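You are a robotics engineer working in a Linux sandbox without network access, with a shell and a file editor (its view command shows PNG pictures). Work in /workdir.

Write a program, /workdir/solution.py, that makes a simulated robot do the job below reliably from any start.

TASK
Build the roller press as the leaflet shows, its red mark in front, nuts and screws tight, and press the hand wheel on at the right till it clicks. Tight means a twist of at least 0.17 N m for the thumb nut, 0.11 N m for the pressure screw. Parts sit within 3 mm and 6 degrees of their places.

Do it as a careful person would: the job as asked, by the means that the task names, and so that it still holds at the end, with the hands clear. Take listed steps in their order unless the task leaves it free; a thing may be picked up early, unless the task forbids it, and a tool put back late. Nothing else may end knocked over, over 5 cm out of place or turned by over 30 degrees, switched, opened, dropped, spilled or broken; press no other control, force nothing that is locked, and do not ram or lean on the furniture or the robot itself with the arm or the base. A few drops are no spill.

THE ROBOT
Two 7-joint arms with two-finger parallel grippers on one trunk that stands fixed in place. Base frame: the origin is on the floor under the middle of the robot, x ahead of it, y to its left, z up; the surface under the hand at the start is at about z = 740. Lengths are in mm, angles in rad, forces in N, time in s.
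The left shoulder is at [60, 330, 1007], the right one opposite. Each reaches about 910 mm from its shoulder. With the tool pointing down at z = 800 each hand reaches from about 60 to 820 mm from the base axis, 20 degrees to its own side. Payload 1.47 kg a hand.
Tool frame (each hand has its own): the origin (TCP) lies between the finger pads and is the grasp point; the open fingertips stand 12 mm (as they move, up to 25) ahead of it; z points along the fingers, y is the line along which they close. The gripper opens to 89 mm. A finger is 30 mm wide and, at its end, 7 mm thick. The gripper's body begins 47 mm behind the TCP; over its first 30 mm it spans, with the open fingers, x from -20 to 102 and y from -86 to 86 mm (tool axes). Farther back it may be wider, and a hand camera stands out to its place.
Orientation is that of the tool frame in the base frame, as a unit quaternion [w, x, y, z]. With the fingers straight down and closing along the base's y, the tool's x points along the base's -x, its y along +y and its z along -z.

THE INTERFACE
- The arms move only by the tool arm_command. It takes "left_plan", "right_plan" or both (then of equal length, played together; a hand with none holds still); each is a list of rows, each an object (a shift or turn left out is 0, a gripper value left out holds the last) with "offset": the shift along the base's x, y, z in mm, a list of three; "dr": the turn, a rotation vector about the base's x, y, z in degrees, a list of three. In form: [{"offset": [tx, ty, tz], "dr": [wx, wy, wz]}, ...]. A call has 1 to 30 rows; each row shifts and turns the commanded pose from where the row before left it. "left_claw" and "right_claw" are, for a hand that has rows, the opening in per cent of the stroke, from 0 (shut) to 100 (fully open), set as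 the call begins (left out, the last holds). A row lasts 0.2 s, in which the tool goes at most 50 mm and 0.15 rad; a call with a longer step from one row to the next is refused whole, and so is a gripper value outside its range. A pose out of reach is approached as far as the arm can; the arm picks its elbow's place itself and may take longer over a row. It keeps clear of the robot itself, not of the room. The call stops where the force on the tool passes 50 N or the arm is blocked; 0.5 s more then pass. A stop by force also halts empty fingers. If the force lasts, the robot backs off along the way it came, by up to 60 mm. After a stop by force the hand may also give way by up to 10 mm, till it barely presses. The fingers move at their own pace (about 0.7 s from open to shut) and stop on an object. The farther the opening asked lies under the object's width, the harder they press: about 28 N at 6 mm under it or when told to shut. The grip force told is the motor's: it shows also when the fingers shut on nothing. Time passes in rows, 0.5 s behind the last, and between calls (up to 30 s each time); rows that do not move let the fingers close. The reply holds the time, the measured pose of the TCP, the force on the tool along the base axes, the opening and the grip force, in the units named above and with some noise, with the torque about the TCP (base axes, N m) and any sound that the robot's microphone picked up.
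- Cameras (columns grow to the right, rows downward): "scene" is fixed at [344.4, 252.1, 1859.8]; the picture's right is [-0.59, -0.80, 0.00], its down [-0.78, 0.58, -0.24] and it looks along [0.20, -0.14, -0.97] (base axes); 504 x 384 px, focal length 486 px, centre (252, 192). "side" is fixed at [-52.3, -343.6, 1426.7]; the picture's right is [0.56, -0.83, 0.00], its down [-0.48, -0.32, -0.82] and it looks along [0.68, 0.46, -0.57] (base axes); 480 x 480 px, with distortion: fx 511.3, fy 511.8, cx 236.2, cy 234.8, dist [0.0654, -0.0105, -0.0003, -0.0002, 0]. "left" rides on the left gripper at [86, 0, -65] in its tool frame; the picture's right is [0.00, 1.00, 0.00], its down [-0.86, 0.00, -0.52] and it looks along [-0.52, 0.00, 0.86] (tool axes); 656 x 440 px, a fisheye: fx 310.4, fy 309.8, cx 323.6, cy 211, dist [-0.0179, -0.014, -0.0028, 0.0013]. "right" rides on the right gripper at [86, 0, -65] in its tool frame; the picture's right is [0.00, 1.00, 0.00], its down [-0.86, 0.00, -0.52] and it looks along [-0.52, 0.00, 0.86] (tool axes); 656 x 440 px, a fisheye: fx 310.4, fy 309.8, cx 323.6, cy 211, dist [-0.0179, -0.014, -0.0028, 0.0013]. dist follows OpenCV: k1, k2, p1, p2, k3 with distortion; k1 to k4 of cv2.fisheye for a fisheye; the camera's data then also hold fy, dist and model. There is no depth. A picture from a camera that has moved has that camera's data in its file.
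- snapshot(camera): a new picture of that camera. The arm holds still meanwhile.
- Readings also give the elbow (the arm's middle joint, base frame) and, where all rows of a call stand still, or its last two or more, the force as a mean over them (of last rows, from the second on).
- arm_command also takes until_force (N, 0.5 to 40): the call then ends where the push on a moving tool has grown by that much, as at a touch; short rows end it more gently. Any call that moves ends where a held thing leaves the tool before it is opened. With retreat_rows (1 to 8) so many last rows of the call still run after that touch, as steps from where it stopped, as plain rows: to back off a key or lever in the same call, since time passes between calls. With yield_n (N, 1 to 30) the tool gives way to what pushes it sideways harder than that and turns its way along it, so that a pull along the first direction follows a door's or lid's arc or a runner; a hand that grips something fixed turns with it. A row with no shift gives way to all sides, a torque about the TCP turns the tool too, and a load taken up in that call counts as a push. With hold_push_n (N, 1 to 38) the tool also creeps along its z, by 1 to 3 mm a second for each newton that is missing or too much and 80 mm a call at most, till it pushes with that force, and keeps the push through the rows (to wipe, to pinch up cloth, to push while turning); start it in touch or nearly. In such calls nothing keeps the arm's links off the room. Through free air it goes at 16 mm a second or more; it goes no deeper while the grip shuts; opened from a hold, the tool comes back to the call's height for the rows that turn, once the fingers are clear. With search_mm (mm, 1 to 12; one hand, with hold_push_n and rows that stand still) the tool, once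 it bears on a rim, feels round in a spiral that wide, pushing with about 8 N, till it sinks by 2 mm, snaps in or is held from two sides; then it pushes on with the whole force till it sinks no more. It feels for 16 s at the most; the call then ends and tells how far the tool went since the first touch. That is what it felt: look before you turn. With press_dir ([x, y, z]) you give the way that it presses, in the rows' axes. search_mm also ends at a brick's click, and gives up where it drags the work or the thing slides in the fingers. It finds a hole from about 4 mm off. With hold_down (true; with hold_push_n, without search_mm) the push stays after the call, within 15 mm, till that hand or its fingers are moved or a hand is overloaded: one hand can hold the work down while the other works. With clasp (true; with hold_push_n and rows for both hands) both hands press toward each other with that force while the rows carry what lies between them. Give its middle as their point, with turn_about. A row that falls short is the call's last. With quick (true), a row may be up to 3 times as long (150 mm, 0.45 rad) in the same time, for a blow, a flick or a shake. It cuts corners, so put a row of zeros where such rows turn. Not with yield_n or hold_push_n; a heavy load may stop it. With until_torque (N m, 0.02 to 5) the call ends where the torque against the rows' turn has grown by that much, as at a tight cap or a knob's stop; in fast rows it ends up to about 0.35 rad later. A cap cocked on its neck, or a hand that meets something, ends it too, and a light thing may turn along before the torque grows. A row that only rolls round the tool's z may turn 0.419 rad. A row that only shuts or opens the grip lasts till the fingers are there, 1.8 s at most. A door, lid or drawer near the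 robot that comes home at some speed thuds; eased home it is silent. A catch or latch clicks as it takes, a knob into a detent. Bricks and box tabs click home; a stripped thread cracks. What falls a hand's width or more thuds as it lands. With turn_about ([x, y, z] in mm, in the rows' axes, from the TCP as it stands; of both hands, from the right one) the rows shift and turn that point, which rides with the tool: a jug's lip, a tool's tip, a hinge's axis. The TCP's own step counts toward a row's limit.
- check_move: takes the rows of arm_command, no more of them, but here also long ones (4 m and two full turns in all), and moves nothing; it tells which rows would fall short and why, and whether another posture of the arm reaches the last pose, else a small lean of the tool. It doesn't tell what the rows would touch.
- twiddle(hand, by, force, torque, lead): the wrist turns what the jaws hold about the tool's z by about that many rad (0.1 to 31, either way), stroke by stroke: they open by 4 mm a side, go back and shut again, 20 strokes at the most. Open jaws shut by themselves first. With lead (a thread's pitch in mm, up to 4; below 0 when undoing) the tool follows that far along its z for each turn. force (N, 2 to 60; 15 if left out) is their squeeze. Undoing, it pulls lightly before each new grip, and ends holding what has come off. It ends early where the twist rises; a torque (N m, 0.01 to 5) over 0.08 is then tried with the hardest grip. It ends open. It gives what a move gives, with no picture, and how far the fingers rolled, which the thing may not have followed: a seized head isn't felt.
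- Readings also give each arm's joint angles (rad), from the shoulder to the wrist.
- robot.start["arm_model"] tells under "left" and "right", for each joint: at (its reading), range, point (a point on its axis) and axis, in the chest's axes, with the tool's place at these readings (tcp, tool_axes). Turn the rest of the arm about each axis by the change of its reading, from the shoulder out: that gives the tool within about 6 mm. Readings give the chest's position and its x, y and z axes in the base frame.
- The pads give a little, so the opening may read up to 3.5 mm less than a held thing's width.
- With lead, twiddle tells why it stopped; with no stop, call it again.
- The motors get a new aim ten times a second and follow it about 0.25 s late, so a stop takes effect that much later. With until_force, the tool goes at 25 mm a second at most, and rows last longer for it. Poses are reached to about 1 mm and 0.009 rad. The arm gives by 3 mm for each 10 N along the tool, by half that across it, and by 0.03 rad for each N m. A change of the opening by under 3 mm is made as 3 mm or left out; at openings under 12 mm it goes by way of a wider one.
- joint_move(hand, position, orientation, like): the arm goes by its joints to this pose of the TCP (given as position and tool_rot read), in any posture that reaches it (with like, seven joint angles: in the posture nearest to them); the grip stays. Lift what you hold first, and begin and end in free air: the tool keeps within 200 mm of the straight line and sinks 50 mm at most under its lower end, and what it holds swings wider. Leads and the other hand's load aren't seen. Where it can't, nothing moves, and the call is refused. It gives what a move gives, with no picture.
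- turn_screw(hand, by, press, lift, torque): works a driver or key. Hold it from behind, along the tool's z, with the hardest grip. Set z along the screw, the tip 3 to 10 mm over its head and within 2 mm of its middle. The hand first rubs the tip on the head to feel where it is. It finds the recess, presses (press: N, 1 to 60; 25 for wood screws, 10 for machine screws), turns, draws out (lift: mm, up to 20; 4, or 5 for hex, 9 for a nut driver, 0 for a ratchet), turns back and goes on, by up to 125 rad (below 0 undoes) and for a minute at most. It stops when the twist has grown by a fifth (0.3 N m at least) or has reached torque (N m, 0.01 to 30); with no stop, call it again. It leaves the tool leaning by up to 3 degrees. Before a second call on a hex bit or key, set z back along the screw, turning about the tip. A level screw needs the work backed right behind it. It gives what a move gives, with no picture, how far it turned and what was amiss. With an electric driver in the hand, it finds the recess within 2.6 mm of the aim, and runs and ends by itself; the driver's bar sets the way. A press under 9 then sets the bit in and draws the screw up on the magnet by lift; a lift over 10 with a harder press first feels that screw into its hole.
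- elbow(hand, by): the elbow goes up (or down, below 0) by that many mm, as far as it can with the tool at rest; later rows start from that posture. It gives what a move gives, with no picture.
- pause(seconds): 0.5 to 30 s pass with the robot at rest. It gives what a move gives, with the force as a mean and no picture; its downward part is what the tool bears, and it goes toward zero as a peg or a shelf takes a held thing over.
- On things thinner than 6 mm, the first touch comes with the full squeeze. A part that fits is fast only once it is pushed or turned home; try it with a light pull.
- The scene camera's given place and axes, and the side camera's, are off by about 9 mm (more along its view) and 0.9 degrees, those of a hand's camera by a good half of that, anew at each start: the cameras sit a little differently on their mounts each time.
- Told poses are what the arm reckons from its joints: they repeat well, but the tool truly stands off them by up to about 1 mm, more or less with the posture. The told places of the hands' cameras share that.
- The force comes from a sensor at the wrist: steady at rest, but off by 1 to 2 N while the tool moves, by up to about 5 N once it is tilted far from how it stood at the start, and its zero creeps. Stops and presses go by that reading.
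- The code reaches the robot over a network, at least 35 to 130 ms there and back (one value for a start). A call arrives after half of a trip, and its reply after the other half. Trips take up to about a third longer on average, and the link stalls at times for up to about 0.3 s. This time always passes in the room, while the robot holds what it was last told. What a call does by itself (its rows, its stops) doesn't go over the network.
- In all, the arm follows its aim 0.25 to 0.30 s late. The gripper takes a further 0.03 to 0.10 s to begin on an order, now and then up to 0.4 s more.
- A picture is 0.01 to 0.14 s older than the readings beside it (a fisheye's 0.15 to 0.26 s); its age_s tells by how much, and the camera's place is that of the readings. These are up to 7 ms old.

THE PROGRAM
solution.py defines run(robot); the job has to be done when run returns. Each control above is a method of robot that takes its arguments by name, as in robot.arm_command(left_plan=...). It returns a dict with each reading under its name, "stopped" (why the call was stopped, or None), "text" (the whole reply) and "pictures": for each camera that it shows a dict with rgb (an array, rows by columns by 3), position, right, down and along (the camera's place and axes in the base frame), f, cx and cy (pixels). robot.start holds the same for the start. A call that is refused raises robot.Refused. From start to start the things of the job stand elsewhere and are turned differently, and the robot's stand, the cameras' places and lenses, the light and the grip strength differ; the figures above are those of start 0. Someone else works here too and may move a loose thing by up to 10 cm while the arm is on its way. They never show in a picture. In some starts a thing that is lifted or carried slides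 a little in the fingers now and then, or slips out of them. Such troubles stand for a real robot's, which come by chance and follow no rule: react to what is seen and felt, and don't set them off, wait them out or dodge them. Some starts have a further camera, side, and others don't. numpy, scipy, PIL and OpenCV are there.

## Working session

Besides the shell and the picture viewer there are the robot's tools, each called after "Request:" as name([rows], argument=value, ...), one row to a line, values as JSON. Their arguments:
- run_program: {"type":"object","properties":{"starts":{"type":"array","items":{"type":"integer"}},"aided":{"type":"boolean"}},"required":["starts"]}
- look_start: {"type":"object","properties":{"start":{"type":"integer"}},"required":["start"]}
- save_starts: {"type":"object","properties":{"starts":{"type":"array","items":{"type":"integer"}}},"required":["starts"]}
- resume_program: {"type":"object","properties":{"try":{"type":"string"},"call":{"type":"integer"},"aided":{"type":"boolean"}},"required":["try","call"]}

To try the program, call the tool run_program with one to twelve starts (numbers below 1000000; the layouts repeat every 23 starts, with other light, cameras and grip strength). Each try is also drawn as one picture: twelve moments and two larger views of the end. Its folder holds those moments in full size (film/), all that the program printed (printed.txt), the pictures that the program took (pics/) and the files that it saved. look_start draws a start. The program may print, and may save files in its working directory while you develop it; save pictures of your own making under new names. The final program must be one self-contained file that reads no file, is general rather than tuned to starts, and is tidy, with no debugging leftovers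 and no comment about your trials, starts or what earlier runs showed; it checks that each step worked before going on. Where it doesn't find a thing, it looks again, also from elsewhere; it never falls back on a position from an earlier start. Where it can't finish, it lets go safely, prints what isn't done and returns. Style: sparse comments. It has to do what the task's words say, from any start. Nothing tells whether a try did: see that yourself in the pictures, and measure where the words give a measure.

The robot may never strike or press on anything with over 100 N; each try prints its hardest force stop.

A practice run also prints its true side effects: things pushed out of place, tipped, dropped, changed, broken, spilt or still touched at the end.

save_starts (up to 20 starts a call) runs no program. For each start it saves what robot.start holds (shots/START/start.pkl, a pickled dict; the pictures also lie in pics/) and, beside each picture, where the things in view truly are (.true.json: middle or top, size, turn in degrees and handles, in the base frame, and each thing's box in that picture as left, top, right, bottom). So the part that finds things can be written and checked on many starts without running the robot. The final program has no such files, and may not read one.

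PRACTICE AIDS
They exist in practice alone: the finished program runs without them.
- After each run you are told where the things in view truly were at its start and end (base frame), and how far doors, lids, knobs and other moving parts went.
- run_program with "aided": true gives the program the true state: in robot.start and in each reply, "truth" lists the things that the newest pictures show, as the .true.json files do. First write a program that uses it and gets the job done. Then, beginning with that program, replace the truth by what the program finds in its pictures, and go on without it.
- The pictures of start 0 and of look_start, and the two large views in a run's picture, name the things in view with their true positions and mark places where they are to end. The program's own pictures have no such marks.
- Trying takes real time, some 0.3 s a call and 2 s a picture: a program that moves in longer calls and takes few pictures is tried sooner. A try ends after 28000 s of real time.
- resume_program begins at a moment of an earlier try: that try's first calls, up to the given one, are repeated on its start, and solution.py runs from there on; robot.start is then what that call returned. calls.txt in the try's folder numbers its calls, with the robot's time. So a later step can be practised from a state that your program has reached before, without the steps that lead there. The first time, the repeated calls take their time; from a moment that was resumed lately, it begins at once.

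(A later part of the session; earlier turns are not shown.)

```bash
cd /workdir && sed -n 700,1330p solution.py
```

```text
        self.lost = lost


class Arm:
    def __init__(self, robot, side):
        start = robot.start
        self.robot, self.side, self.mount = robot, side, MOUNT
        self.kinematics = Kinematics(start["arm_model"][side], pose(start["chest position"], np.array(start["chest axes"]).T))
        self.held = self.hold = self.held_width = self.taken_from = self.wood = self.table = None
        self.bias = np.zeros(3)
        self.read(start)

    def read(self, reply, aim=None):
        """Takes in a reply. The joints move in small steps, so the tool may stand a little off its aim."""
        own = {key[len(self.side) + 1:]: value for key, value in reply.items() if key.startswith(self.side + "_")}
        self.pose = pose(own["position"] + self.bias, Rotation.from_quat(np.roll(own["tool_rot"], -1)).as_matrix())
        self.aim = self.pose if aim is None else stepped(self.pose, np.r_[
            np.clip((aim - self.pose)[:3, 3], -0.7, 0.7), np.clip(rotvec(aim, self.pose), -0.004, 0.004)])
        self.width, self.joints = own["width"], np.array(own["joint angles"])
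        self.force, self.moment = np.array(own.get("mean force", own["contact_force"])), np.array(own["moment"])
        self.stopped = reply.get("stopped")
        self.carry_along()
        if self.held and self.width < self.held_width - 4:
            part, self.held, self.aim = self.held, None, self.pose
            raise Trouble(f"the {part.kind.name} slipped out of the fingers", part)

    @property
    def wound(self):
        """Whether the elbow has wandered so far round the shoulder that the first joint may run out of range."""
        return abs(self.joints[2]) > (0.5 if self.joints[1] < 0.05 else 1.4)

    def call(self, control, **arguments):
        try:
            return getattr(self.robot, control)(**arguments)
        except self.robot.Refused as refusal:
            raise Trouble(f"{control} was refused: {refusal}")

    def carry_along(self):
        if self.held:
            self.held.pose = self.pose @ self.hold

    def follow(self, poses, rest=0, opening=None, **options):
        """Moves through the poses, a row each, and stands for some rows. False if the arm was stopped or fell short."""
        rows = [{"offset": (B - A)[:3, 3].tolist(), "dr": np.degrees(rotvec(B, A)).tolist()}
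                for A, B in zip([self.aim, *poses], poses)] + [{}] * rest
        goal = poses[-1] if poses else self.aim
        if opening is not None:
            options[self.side + "_claw"] = float(np.clip(opening / 0.887, 0, 100))
        for first in range(0, len(rows), 30):
            self.read(self.call("arm_command", **{self.side + "_plan": rows[first:first + 30]}, **options), goal)
            if self.stopped:
                self.aim = self.pose
                return False
        return dist(goal[:3, 3], self.pose[:3, 3]) < 4 and np.linalg.norm(rotvec(goal, self.pose)) < 0.04

    def move(self, T, step=30, **options):
        return self.follow(between(self.aim, T, step), **options)

    def shift(self, by, step=30, **options):
        return self.move(moved(self.aim, by), step, **options)

    def place(self, T):
        """Moves to a near pose and trims off what the joints' steps leave over."""
        self.move(T, 10)
        for _ in range(3):
            miss = (T - self.pose)[:3, 3]
            if np.linalg.norm(miss[:2]) < 0.4:
                break
            self.shift(0.8 * miss)

    def advance(self, way, length, step, force, **options):
        """Goes along way by length or till it is held up, and gives how much is left. A brush in passing does not end it."""
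        end = self.pose[:3, 3] @ way + length
        for _ in range(5):
            if self.shift(way * length, step, until_force=force, **options) and not self.stopped:
                return 0.0
            before, length = length, end - self.pose[:3, 3] @ way
            if length < 0.6 or before - length < 0.6:
                break
        return length

    def grip(self, opening):
        self.follow([], 1, opening)

    def ease(self):
        """Gives way to what pushes the tool, until it barely presses."""
        for _ in range(8):
            self.aim = self.pose
            if np.linalg.norm(self.force) < 4.5:
                return
            self.shift(self.force / 3, rest=2)

    def twiddle(self, by, **options):
        self.read(self.call("twiddle", hand=self.side, by=by, **options))

    def swing_to(self, T):
        q = self.kinematics.solve(T)
        self.read(self.call("joint_move", hand=self.side, position=T[:3, 3].tolist(), **({} if q is None else {"like": q.tolist()}),
                            orientation=np.roll(Rotation.from_matrix(T[:3, :3]).as_quat(), 1).tolist()))

    def yawing_to(self, T):
        """About how far the tool has to yaw to T for its last joint to stay in range."""
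        q = self.kinematics.solve(T)
        if q is None:
            return None
        change = q - self.joints
        return float(np.degrees(change[0] + change[2] - change[6]) * self.kinematics.axes[0, 2])

    def look(self):
        picture = self.call("snapshot", camera=self.side)["pictures"][self.side]
        view = View(picture, self, hand_shape(round(self.width), grown=1.5))
        change = (view.tool - self.pose)[:3, 3]
        self.bias, self.aim, self.pose = self.bias + change, moved(self.aim, change), view.tool
        self.carry_along()
        return view

    def viewing(self, point, distance, yaw, lean):
        """The tool pose from which the camera has the point in the clear part of its picture."""
        R = turn(Z, yaw) @ turn(Y, lean) @ DOWN
        return moved(R, point - apply(R @ self.mount, distance * unit([0, -0.15, 1])))


# ---------------------------------------------------------------- finding things

GRID = np.stack(np.meshgrid(np.arange(250, 1100, 4.0), np.arange(-700, 900, 4.0), indexing="ij"), -1)


def on_level(view, uv, z):
    rays = view.rays(uv)
    return view.eye + rays * ((z - view.eye[2]) / np.minimum(rays[..., 2:], -0.05))


def from_above(view, image, z):
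    """An image laid out on the level z over GRID; nan where the view does not show it well."""
    P = np.dstack([GRID, np.full(GRID.shape[:2], z)])
    uv = view.project(P)
    free = view.sample(uv, view.fingers) == 0
    good = view.inside(uv) & free & (np.linalg.norm(P - view.eye, axis=2) < 1.5 * (view.eye[2] - z) + 30)
    values = view.sample(uv, image)
    values[~good] = np.nan
    return values


def find_board(views):
    """Learns the colours of board and table in each camera. Gives the board's frame and its half sides."""
    votes, seen = np.zeros(GRID.shape[:2]), np.zeros(GRID.shape[:2])
    for arm in {v.arm for v in views}:
        maps = np.array([from_above(v, v.tint, BOARD) for v in views if v.arm is arm])
        tints = maps[np.isfinite(maps[..., 0])]
        warm = tints[(abs(tints[:, 0] - 0.18) < 0.18) & (abs(tints[:, 1] + 0.42) < 0.25)]
        arm.wood = np.median(warm[warm[:, 2] > np.percentile(warm[:, 2], 30)], 0)
        off = tints - arm.wood
        arm.table = np.median(tints[np.all(abs(off - [-0.23, 0.25, -0.4]) < [0.07, 0.12, 0.4], 1)], 0)
        votes += np.all(abs(maps - arm.wood) < [0.08, 0.16, 0.7], -1).sum(0)
        seen += np.isfinite(maps[..., 0]).sum(0)
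    wood = ndimage.binary_opening(votes > 0.4 * seen + 0.01, iterations=2)
    labels, _ = ndimage.label(ndimage.binary_dilation(wood, iterations=5))
    cells = GRID[wood & (labels == np.bincount(labels[wood]).argmax())]
    (x, y), sides, degrees = cv2.minAreaRect(cells.astype(np.float32))
    yaw = wrap(degrees, 90)
    return flat(x, y, BOARD, yaw), np.array(sides)[::1 if abs(wrap(degrees - yaw, 180)) < 45 else -1] / 2


def colour_share(views, part, others):
    hits = total = 0
    for view in views:
        if view.faces(part):
            v, u = np.nonzero(view.silhouette(part.shape, part.pose))
            uv = np.c_[u, v][::max(1, len(u) // 150)]
            points = view.eye + view.rays(uv) * (dist(view.eye, part.centre) - 0.3 * part.shape.radius)
            u, v = uv[view.clear(points, [o for o in others if o is not part])].T
            hits, total = hits + view.coloured(part.kind)[v, u].sum(), total + len(u)
    return hits / max(total, 1)


def settle(part, views, others, reaches=(4, 3, 2, 2)):
    """Refines a resting part's pose, as lying flat unless the pictures tell otherwise, and rates it."""
    share, _ = fit(views, [part], LEVEL, others, reaches)
    if len([v for v in views if v.faces(part)]) > 1 and share > 0.2:
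        free = Part(part.kind, part.pose)
        free_share, _ = fit(views, [free], LOOSE, [o for o in others if o is not part], (8, 6, 4, 3, 2, 2))
        if free_share > share + 0.08:
            share, part.pose, part.level = free_share, free.pose, False
    part.quality = share * min(1, 0.2 + 1.3 * colour_share(views, part, others))
    return part


def lying(kind, rest, spot, yaw, level=BOARD):
    return flat(*spot, level, yaw) @ shift(*-apply(rest, kind.shape.centre)[:2]) @ rest


def guesses(kind, view, spot, reach, keep, level=BOARD):
    """The best fitting ways for a part to lie near a spot."""
    found = []
    for rest in kind.rests:
        tried = []
        for yaw in np.arange(0, kind.period(rest), 7.5 if kind.shape.radius > 40 else 15):
            part = Part(kind, lying(kind, rest, spot, yaw, level))
            if not view.inside(view.project(part.centre), -30):
                continue
            score, by = view.best_shift(part, int(reach * view.data["f"] / dist(view.eye, part.centre)) + 2)
            part.pose = moved(part.pose, on_level(view, view.project(part.centre) + by, part.centre[2]) - part.centre)
            tried.append((score, part))
        scores = np.array([t[0] for t in tried])
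        found += [t for t, s, a, b in zip(tried, scores, np.roll(scores, 1), np.roll(scores, -1)) if s >= max(a, b)]
    found.sort(key=lambda t: -t[0])
    return [part for score, part in found[:keep] if score > max(0.25, 0.65 * found[0][0])]


def overlap(a, b):
    return dist(a.centre, b.centre) < a.shape.radius + b.shape.radius and min(
        p.shape.depth(apply(inv(p.pose) @ q.pose, np.vstack([q.shape.skin, q.shape.core]))).min()
        for p, q in ((a, b), (b, a))) < -2


def clearest(views, point, radius, others):
    ring = ring_points(point, 2, radius, radius / 2)[0]
    return max(views, key=lambda v: v.clear(ring, others).mean() * (v.eye[2] - point[2]) / dist(v.eye, point) ** 1.5)


def levelled(part):
    """The part laid flat on the board, or on rails, in the way that is nearest to how it lies."""
    rest = min(part.kind.rests, key=lambda R: angle(nearest_up(part, R), Z) + abs(BOARD + apply(R, part.shape.centre)[2] - part.centre[2]))
    up = nearest_up(part, rest)
    R = turn(np.cross(up, Z), angle(up, Z)) @ part.pose
    return pose([*part.centre[:2], BOARD + apply(rest, part.shape.centre)[2]], R) @ shift(*-part.shape.centre)


def nearest_up(part, rest):
    """Where the direction points now that is up when the part lies in that way."""
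    kind = part.kind
    if kind.round_axis is None:
        return max(((part.pose @ twin)[:3, :3] @ rest[2, :3] for twin in kind.twins), key=lambda up: up[2])
    axis, rise = part.pose[:3, kind.round_axis], rest[2, kind.round_axis]
    across = unit(Z - axis * axis[2]) * np.sqrt(max(1 - rise ** 2, 0))
    return max((across + rise * (part.pose @ twin)[:3, kind.round_axis] for twin in kind.twins), key=lambda up: up[2])


def hunt(kind, count, views, known, area, alone=False, level=BOARD):
    """Finds up to count further parts of a kind in an area of GRID. alone: each is fitted in its clearest view only."""
    if count < 1:
        return []
    z = level + apply(kind.rests[0], kind.shape.centre)[2] * (0.2 if kind is BASE else 1)
    maps = [from_above(v, v.coloured(kind) * (v.strange(known) ** 2 if level > BOARD else np.where(v.covered(known), np.nan, 1)), z)
            for v in views]
    evidence = np.nansum(maps, 0) / (np.isfinite(maps).sum(0) + 0.7)
    near, wide = (ndimage.gaussian_filter(evidence, kind.shape.radius / a) for a in (12, 4))
    evidence = (near - 0.8 * wide) * area
    reach, found, pool = 10 + 0.35 * kind.shape.radius, [], []
    for _ in range(count + 5):
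        if evidence.max() < 0.03:
            break
        spot = GRID.reshape(-1, 2)[evidence.argmax()]
        evidence[np.linalg.norm(GRID - spot, axis=2) < reach] = 0
        view = clearest(views, np.r_[spot, z], kind.shape.radius, known)
        for part in guesses(kind, view, spot, reach, 8 if kind is BEARING else 4, level):
            fit([view], [part], LEVEL, known, (7, 5, 3))
            pool.append(settle(part, [view] if alone else views, known + found))
        best = max(pool, key=lambda p: p.quality, default=None)
        if best and best.quality > kind.sure and not any(overlap(best, p) for p in known + found):
            found.append(best)
            cells = np.linalg.norm(GRID - best.centre[:2], axis=2) < kind.shape.radius + 20
            evidence[cells] *= best.shape.depth(apply(inv(best.pose), np.insert(GRID[cells], 2, z, 1))) > 12
        pool = [p for p in pool if not any(overlap(p, o) for o in known + found)]
        if len(found) == count:
            return found
    for part in sorted(pool, key=lambda p: -p.quality):
        if len(found) < count and part.quality > 0.6 * kind.sure and not any(overlap(part, p) for p in found):
            found.append(part)
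    return found


def find_stands(screws, views, known):
    """The little stands of the screws: under those that stand, and near those that lie."""
    stands = []
    for screw in screws:
        if screw.pose[2, 2] > 0.9:
            stands.append(Part(STAND, shift(*screw.pose[:2, 3], BOARD)))
            continue
        found = []
        for spot in screw.centre[:2] + list(itertools.product(range(-60, 61, 20), repeat=2)):
            view = clearest(views, np.r_[spot, BOARD + 10], 9, known)
            for stand in guesses(STAND, view, spot, 12, 1):
                share, _ = fit(views, [stand], LEVEL, known, (4, 3, 2, 2))
                if share > 0.35 and not any(overlap(stand, p) for p in known if p is not screw):
                    found.append((share, stand))
        stands += [max(found, key=lambda f: f[0])[1]] if found else []
    return stands


def follow_up(view, parts, spread, others, reach):
    """Fits parts that may lie up to about reach pixels from where they are expected."""
    first = [p.pose for p in parts]
    share, _ = fit([view], parts, spread, others)
    if share < 0.6:
        trials = [Part(p.kind, T) for p, T in zip(parts, first)]
        centre = trials[0].centre
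        by = on_level(view, view.project(centre) + view.best_shift(trials[0], reach)[1], centre[2]) - centre
        for trial in trials:
            trial.pose = moved(trial.pose, by)
        other_share, _ = fit([view], trials, spread, [o for o in others if o not in parts])
        if other_share > share + 0.05:
< truncated lines 303-353 >
...centre = apply(back, o.centre)
        if dist(centre, np.clip(centre, shape.lo, shape.hi)) < o.shape.radius + least:
            across = inv(o.pose) @ T
            for points, other in ((apply(across, shape.skin), o.shape), (apply(inv(across), o.shape.skin), shape)):
                near = np.all((points > other.lo - least) & (points < other.hi + least), 1)
                if near.any():
                    least = min(least, other.depth(points[near]).min())
    return least


def likenesses(kind, T):
    """All poses in which a part looks as it does at T."""
    if kind.round_axis is None:
        return [T @ twin for twin in kind.twins]
    own, axis = np.eye(3)[kind.round_axis], T[:3, kind.round_axis]
    level = unit(np.cross(axis, Z)) if abs(axis[2]) < 0.9 else X
    spin = np.degrees(np.arctan2(np.cross(T[:3, 0], level) @ axis, T[:3, 0] @ level))
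    return [T @ turn(own, spin + a) @ twin for twin in kind.twins for a in range(0, 360, 15 if abs(axis[2]) < 0.9 else 30)]


def nearest_likeness(kind, T, to):
    """The pose that looks like T and is least turned from the other."""
    best = min((T @ twin for twin in kind.twins),
               key=lambda L: np.linalg.norm(rotvec(L, to)) if kind.round_axis is None else
               angle(L[:3, kind.round_axis], to[:3, kind.round_axis]))
    if kind.round_axis is None:
        return best
    a, b = to[:3, kind.round_axis], best[:3, kind.round_axis]
    return pose(best[:3, 3], turn(np.cross(a, b), angle(a, b)) @ to)


@functools.lru_cache(None)
def grips(kind, pinch):
    """For each direction of the tool in one of a kind's pinches: the width, and its poses with their costs, the best first."""
    (middle, closing, width), found, tried = kind.pinches[pinch], [], []
    pad = np.stack(np.meshgrid(np.arange(-14.0, 15, 2), 0.0, np.arange(-35.0, 0, 2)), -1).reshape(-1, 3)
    tip, hand = finger_reach(width), hand_shape(round(min(width + 8, 89)))
    for y, degrees in itertools.product((closing, -closing), range(0, 360, 15)):
        z = apply(turn(closing, degrees), X if closing[2] else -Z)
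        R, poses = np.array([np.cross(y, z), y, z]).T, []
        alike = [L @ pose(middle, R) for L in likenesses(kind, SAME)]
        if any(np.allclose(L, T, atol=0.01) for L in alike for T in tried):
            continue
        tried.append(pose(middle, R))
        for bite, slide in itertools.product((13, 10, 7, 4, 1, -2, -5), (0, -6, 6, -11, 11)):
            G = pose(middle + R @ [slide, 0, bite - tip], R)
            touching = [apply(G, pad + [0, side * (width / 2 - 0.8), tip]) for side in (-1, 1)]
            touching = min((P[kind.shape.depth(P) < 0] for P in touching), key=len)
            if len(touching) >= 14 and clearance(hand, G, [Part(kind, SAME)]) > 1.5:
                poses.append((len(touching), abs((touching.mean(0) - middle) @ R[:, 0]), abs(slide), G))
        found.append(poses)
    most = max(p[0] for poses in found for p in poses)
    return [(width, sorted(((2 * (1 - n / most) + 0.08 * off + 0.02 * slide + 3 * (pinch > 0), G) for n, off, slide, G in poses),
                           key=lambda p: p[0])) for poses in found if poses]


@dataclasses.dataclass
class Goal:
    """Where a part is to go: it comes in along way from entry mm off, and may be let fall for the last drop mm."""
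    pose: np.ndarray
    entry: float = 0.0
    drop: float = 0.0
    way: np.ndarray = dataclasses.field(default_factory=lambda: -Z)
    lean: float = 62.0


@dataclasses.dataclass
class Plan:
    cost: float
    part: Part
    arm: Arm
    take: np.ndarray
    leave: np.ndarray
    width: float
    opening: float
    drop: float


def tipping(part, goal):
    """By how many degrees a part has to be tipped to stand as at its goal."""
    return angle(nearest_up(part, goal.pose), Z)


def reach_cost(arm, T, *shifts):
    room = min(arm.kinematics.room(arm.kinematics.solve(moved(T, by))) for by in (0 * Z, *shifts))
    return 4 * max(0.35 - room, 0) if room > 0.08 else np.inf


class End:
    """One end of a move, with the part in any of some like poses, for one direction G of the tool on it.
    The tool leans by most degrees at the most, and comes and goes along its own z and by a shift; judge rates its pose."""

    def __init__(self, alike, G, most, scale, by, judge):
        leans = np.degrees(np.arccos(np.clip(-np.array(alike)[:, 2] @ G[:, 2], -1, 1)))
        self.ways = sorted((((a / scale) ** 2, L, L @ G) for a, L in zip(leans, alike) if a < most), key=lambda w: w[0])
        self.least = self.ways[0][0] if self.ways else np.inf
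        self.by, self.judge, self.reaches, self.verdicts = by, judge, {}, {}

    def best(self, arm, G, width, limit):
        found = np.inf, None, 0
        for i, (cost, L, T) in enumerate(self.ways):
            if cost >= limit:
                break
            if (i, arm) not in self.reaches:
                self.reaches[i, arm] = reach_cost(arm, T, self.by, 15 * Z - 25 * T[:3, 2])
            cost += self.reaches[i, arm]
            if cost < limit:
                if (i, id(G)) not in self.verdicts:
                    self.verdicts[i, id(G)] = self.judge(L @ G, width)
                more, detail = self.verdicts[i, id(G)]
                if cost + more < limit:
                    found, limit = (cost + more, L @ G, detail), cost + more - 0.15
        return found


class Planner:
    """Finds the best ways to take a part and bring it elsewhere with one hand.
    shunned: grasps that have failed; anyhow: the kind's further pinches count too, and the fingers may brush loose parts."""

    def __init__(self, part, arms, obstacles, shunned=(), anyhow=False):
        self.part, self.arms, self.shunned = part, arms, shunned
        self.others, self.margins = [o for o in obstacles if o is not part], (14, 7, 4) if anyhow else (14, 7)
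        kind, bottom = part.kind, apply(part.pose, part.shape.corners)[:, 2].min()
        self.yielding = [o for o in self.others if anyhow and isinstance(o, Part) and o.loose]
        self.firm = [o for o in self.others if o not in self.yielding]
        if kind is BRIDGE:
            self.firm.append(Fixture(box((-60, 60), (-60, 60), (-30, 0)), shift(*part.centre[:2], bottom)))
        alike = likenesses(kind, part.pose)
        self.starts = [(End(alike, poses[0][1], 62, 30, 55 * Z, self.taking), width, poses)
                       for pinch in range(len(kind.pinches) if anyhow else 1) for width, poses in grips(kind, pinch)]

    def taking(self, T, width):
        def room(hand, P):
            return min(clearance(hand, P, self.firm, 3), clearance(hand, P, self.yielding, 3) + 3)

        for i, margin in enumerate(self.margins):
            hand = hand_shape(round(width), round(min(width + margin, 89)))
            gap = room(hand, T)
            if gap > 0.7 and room(hand, moved(T, 25 * Z)) > 0.7:
                failures = sum(dist(S[:3, 3], T[:3, 3]) < 5 and angle(S[:3, 2], T[:3, 2]) < 20 for S in self.shunned)
                return 0.3 * (3 - gap) + 0.5 * i + 2 * failures, min(width + margin, 89)
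        return np.inf, 0

    def leaving(self, goal, T, width):
        hand = hand_shape(round(width), round(min(width + 7, 89)))
        for drop in np.arange(0, goal.drop + 1, 2):
            gap = clearance(hand, moved(T, -drop * goal.way), self.others, 3)
            if gap > 1 and all(clearance(hand, moved(T, -d * goal.way), self.others, 3) > 1 for d in (drop + 20, drop + 45)):
                return 0.3 * (3 - gap) + 0.1 * drop, drop
        return np.inf, 0

    def to(self, goal, limit):
        """The best plan that costs less than limit, or None."""
        best, alike, judge = None, likenesses(self.part.kind, goal.pose), functools.partial(self.leaving, goal)
        options = [(start, End(alike, poses[0][1], goal.lean, 24, -goal.way * (goal.entry + 12), judge), width, poses)
                   for start, width, poses in self.starts if start.least < limit]
        for start, end, width, poses in sorted(options, key=lambda o: o[0].least + o[1].least):
            for (cost, G), arm in itertools.product(poses, self.arms):
                first, take, opening = start.best(arm, G, width, limit - cost - end.least)
                second, leave, drop = end.best(arm, G, width, limit - cost - first)
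                if cost + first + second < limit:
                    best = Plan(cost + first + second, self.part, arm, inv(self.part.pose) @ take, leave, width, opening, drop)
                    limit = best.cost - 0.1
        return best


def place_cost(T, arms, obstacles):
    """How badly a place suits the base: its studs must be in reach of an upright hand, and the parts clear of it."""
    def bend(arm, x, y):
        q = arm.kinematics.solve(T @ shift(x, y, 175) @ HALF_TURN @ DOWN)
        return 0 if q is None else q[3]

    least = min(max(bend(arm, x, y) for arm in arms) for x, y in STUDS)
    return 10 * max(0.95 - least, 0) + max(25 - clearance(BASE.shape, T, obstacles), 0) / 8


def strokes(spread=70.0):
    """For each stud and direction, where the base comes as that stud is raised and dragged: x, y and yaw after each 8 mm,
    in its own frame. The base then bears on its far feet, within about spread of a point opposite the stud."""
    ways = np.array([(stud, (np.cos(a), np.sin(a))) for stud in STUDS for a in np.arange(24) * np.pi / 12])
    studs, along = (ways[:, i] @ [1, 1j] for i in (0, 1))
    levers, yaw, states = 2.06 * studs, np.zeros(len(ways)), []
    for length in range(2, 57, 2):
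        yaw = yaw + 2 * (along / (levers * np.exp(1j * yaw))).imag * abs(levers) ** 2 / (spread ** 2 + abs(levers) ** 2)
        states.append((studs + length * along - studs * np.exp(1j * yaw), yaw))
    places, yaws = (np.array(s[3::4]).T for s in zip(*states))
    return ways, places, yaws


def next_stroke(base, goal, obstacles, board, half, arms):
    """The stud, direction, length and turn of the first of the strokes that bring the base to its goal,
    clear of the obstacles, with its feet on the board and the stud in reach."""
    taken = np.zeros((720, 720), np.uint8)
    for part in obstacles:
        for hull in np.split((apply(inv(goal) @ part.pose, part.shape.skin)[:, :2] + 360).astype(np.int32), part.shape.cuts):
            cv2.fillConvexPoly(taken, cv2.convexHull(hull), 1)
            cv2.polylines(taken, [cv2.convexHull(hull)], True, 1, 9 if part.kind is CHEEK else 1)
    free = ndimage.distance_transform_edt(taken.T == 0)
    rim = np.vstack([e[0] for e in rectangle((-95, 95), (-85, 85), 0, 8)] + [BASE.shape.corners[:4]])
    gaps = np.array([np.min([free[x:x + 441:3, y:y + 441:3] for x, y in np.round(apply(turn(Z, a), rim)[:, :2] + 140).astype(int)], 0)
                     for a in range(0, 180, 2)])
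    ways, places, yaws = strokes()
    studs = (ways[:, 0] @ [1, 1j])[:, None]
    ends = studs * np.exp(1j * yaws) + places
    shoulders = [apply(inv(goal), arm.kinematics.shoulder)[:2] @ [1, 1j] for arm in arms]
    start, middle = inv(goal) @ base.pose, (inv(goal) @ board)[0, 3]
    at, yaw, cost, first = np.array([start[:2, 3] @ [1, 1j]]), np.radians([yaw_of(start)]), np.zeros(1), None
    best = np.inf, 0
    for _ in range(26):
        at, heading = at[:, None, None], np.exp(1j * yaw)[:, None, None]
        far = np.min([np.maximum(abs(at + studs * heading - s), abs(at + ends * heading - s)) for s in shoulders], 0) > 685
        at, yaw = at + places * heading, yaw[:, None, None] + yaws
        i, j = (np.clip(np.round((c + 220) / 3), 0, 146).astype(int) for c in (at.real, at.imag))
        gap = gaps[np.round(np.degrees(yaw) / 2).astype(int) % 90, i, j]
        beyond = abs(at.real - middle) + FEET[0][0] * abs(np.cos(yaw)) + FEET[0][1] * abs(np.sin(yaw)) - half[0]
        cost = (cost[:, None, None] + 1 + np.cumsum(0.03 + 4 * np.exp(-gap / 4) + 0.02 * np.maximum(beyond + 6, 0) ** 2 + 99 * far, 2)).ravel()
        at, yaw = at.ravel(), yaw.ravel()
        first = np.arange(yaws.size) if first is None else np.repeat(first, yaws.size)
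        askew = abs(wrap(np.degrees(yaw)))
        total = cost + np.maximum(askew - 2, 0) + np.maximum(abs(at) - 12, 0) / 5
        best = min(best, (total.min(), first[total.argmin()]))
        order = np.argsort(cost + askew / 7 + abs(at) / 100)[:30000]
        _, keep = np.unique(np.round(np.c_[at.real / 10, at.imag / 5, np.degrees(yaw) / 4][order]) @ [1, 1e2, 1e4], return_index=True)
        keep = order[np.sort(keep)[:400]]
        at, yaw, cost, first = at[keep], yaw[keep], cost[keep], first[keep]
        if cost.min() > best[0]:
            break
    way, steps = divmod(best[1], yaws.shape[1])
    return ways[way][0], ways[way][1], 8 * (steps + 1), np.degrees(yaws[way, steps])


# ---------------------------------------------------------------- keeping track of the table

SURVEY = {"left": [((630, 470), 330, 200, 20), ((630, 150), 330, 165, 22), ((600, 130), 290, 50, 5), ((600, 380), 290, 280, 5),
                   ((560, 480), 300, 110, 15)],
          "right": [((630, -250), 320, 170, 20), ((630, -40), 320, 200, 22), ((600, -130), 280, 310, 5), ((600, -200), 280, 80, 5)]}
PARKED = {"left": flat(400, 480, 1020, 200) @ DOWN, "right": flat(400, -480, 1020, 160) @ DOWN}


class Bench:
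    """The two arms, and what is known of the things before them."""

    def __init__(self, robot):
        self.arms = [Arm(robot, side) for side in ("left", "right")]
        self.parts, self.fixed, self.mirages = [], [], []
        self.base = self.busy = self.board = self.half = None

    def others(self, *parts):
        return [p for p in self.parts if p not in parts]

    def loose(self, kind):
        return [p for p in self.parts if p.kind is kind and p.seat is None]

    def missing(self, kind):
        return kind.count - sum(p.kind is kind for p in self.parts)

    def press(self):
        return [self.base] + [p for p in self.parts if p.seat is not None]

    def room(self, arm, T, opening=None):
        obstacles = self.others(arm.held) + self.fixed
        gap = clearance(hand_shape(round(arm.width), opening and round(opening)), T, obstacles)
        return min(gap, clearance(arm.held.shape, T @ arm.hold, obstacles)) if arm.held else gap

    def travel(self, arm, T, opening=None, alone=True):
        """Brings the tool to T: up, across as low as is safe, and down. The other arm makes way, unless it is to stay."""
        if alone and self.busy not in (None, arm):
            self.travel(self.busy, PARKED[self.busy.side], alone=False)
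        if arm.wound and not arm.held and T is not PARKED[arm.side]:
            self.travel(arm, PARKED[arm.side], alone=False)
            with contextlib.suppress(Trouble):
                arm.swing_to(PARKED[arm.side])
        self.busy = arm
        step, yawing, kinematics = 30 if arm.held else 45, arm.yawing_to(T), arm.kinematics

        def raised(P, z):
            P = moved(P, Z * max(z - P[2, 3], 0))
            for _ in range(25):
                q = kinematics.solve(P)
```

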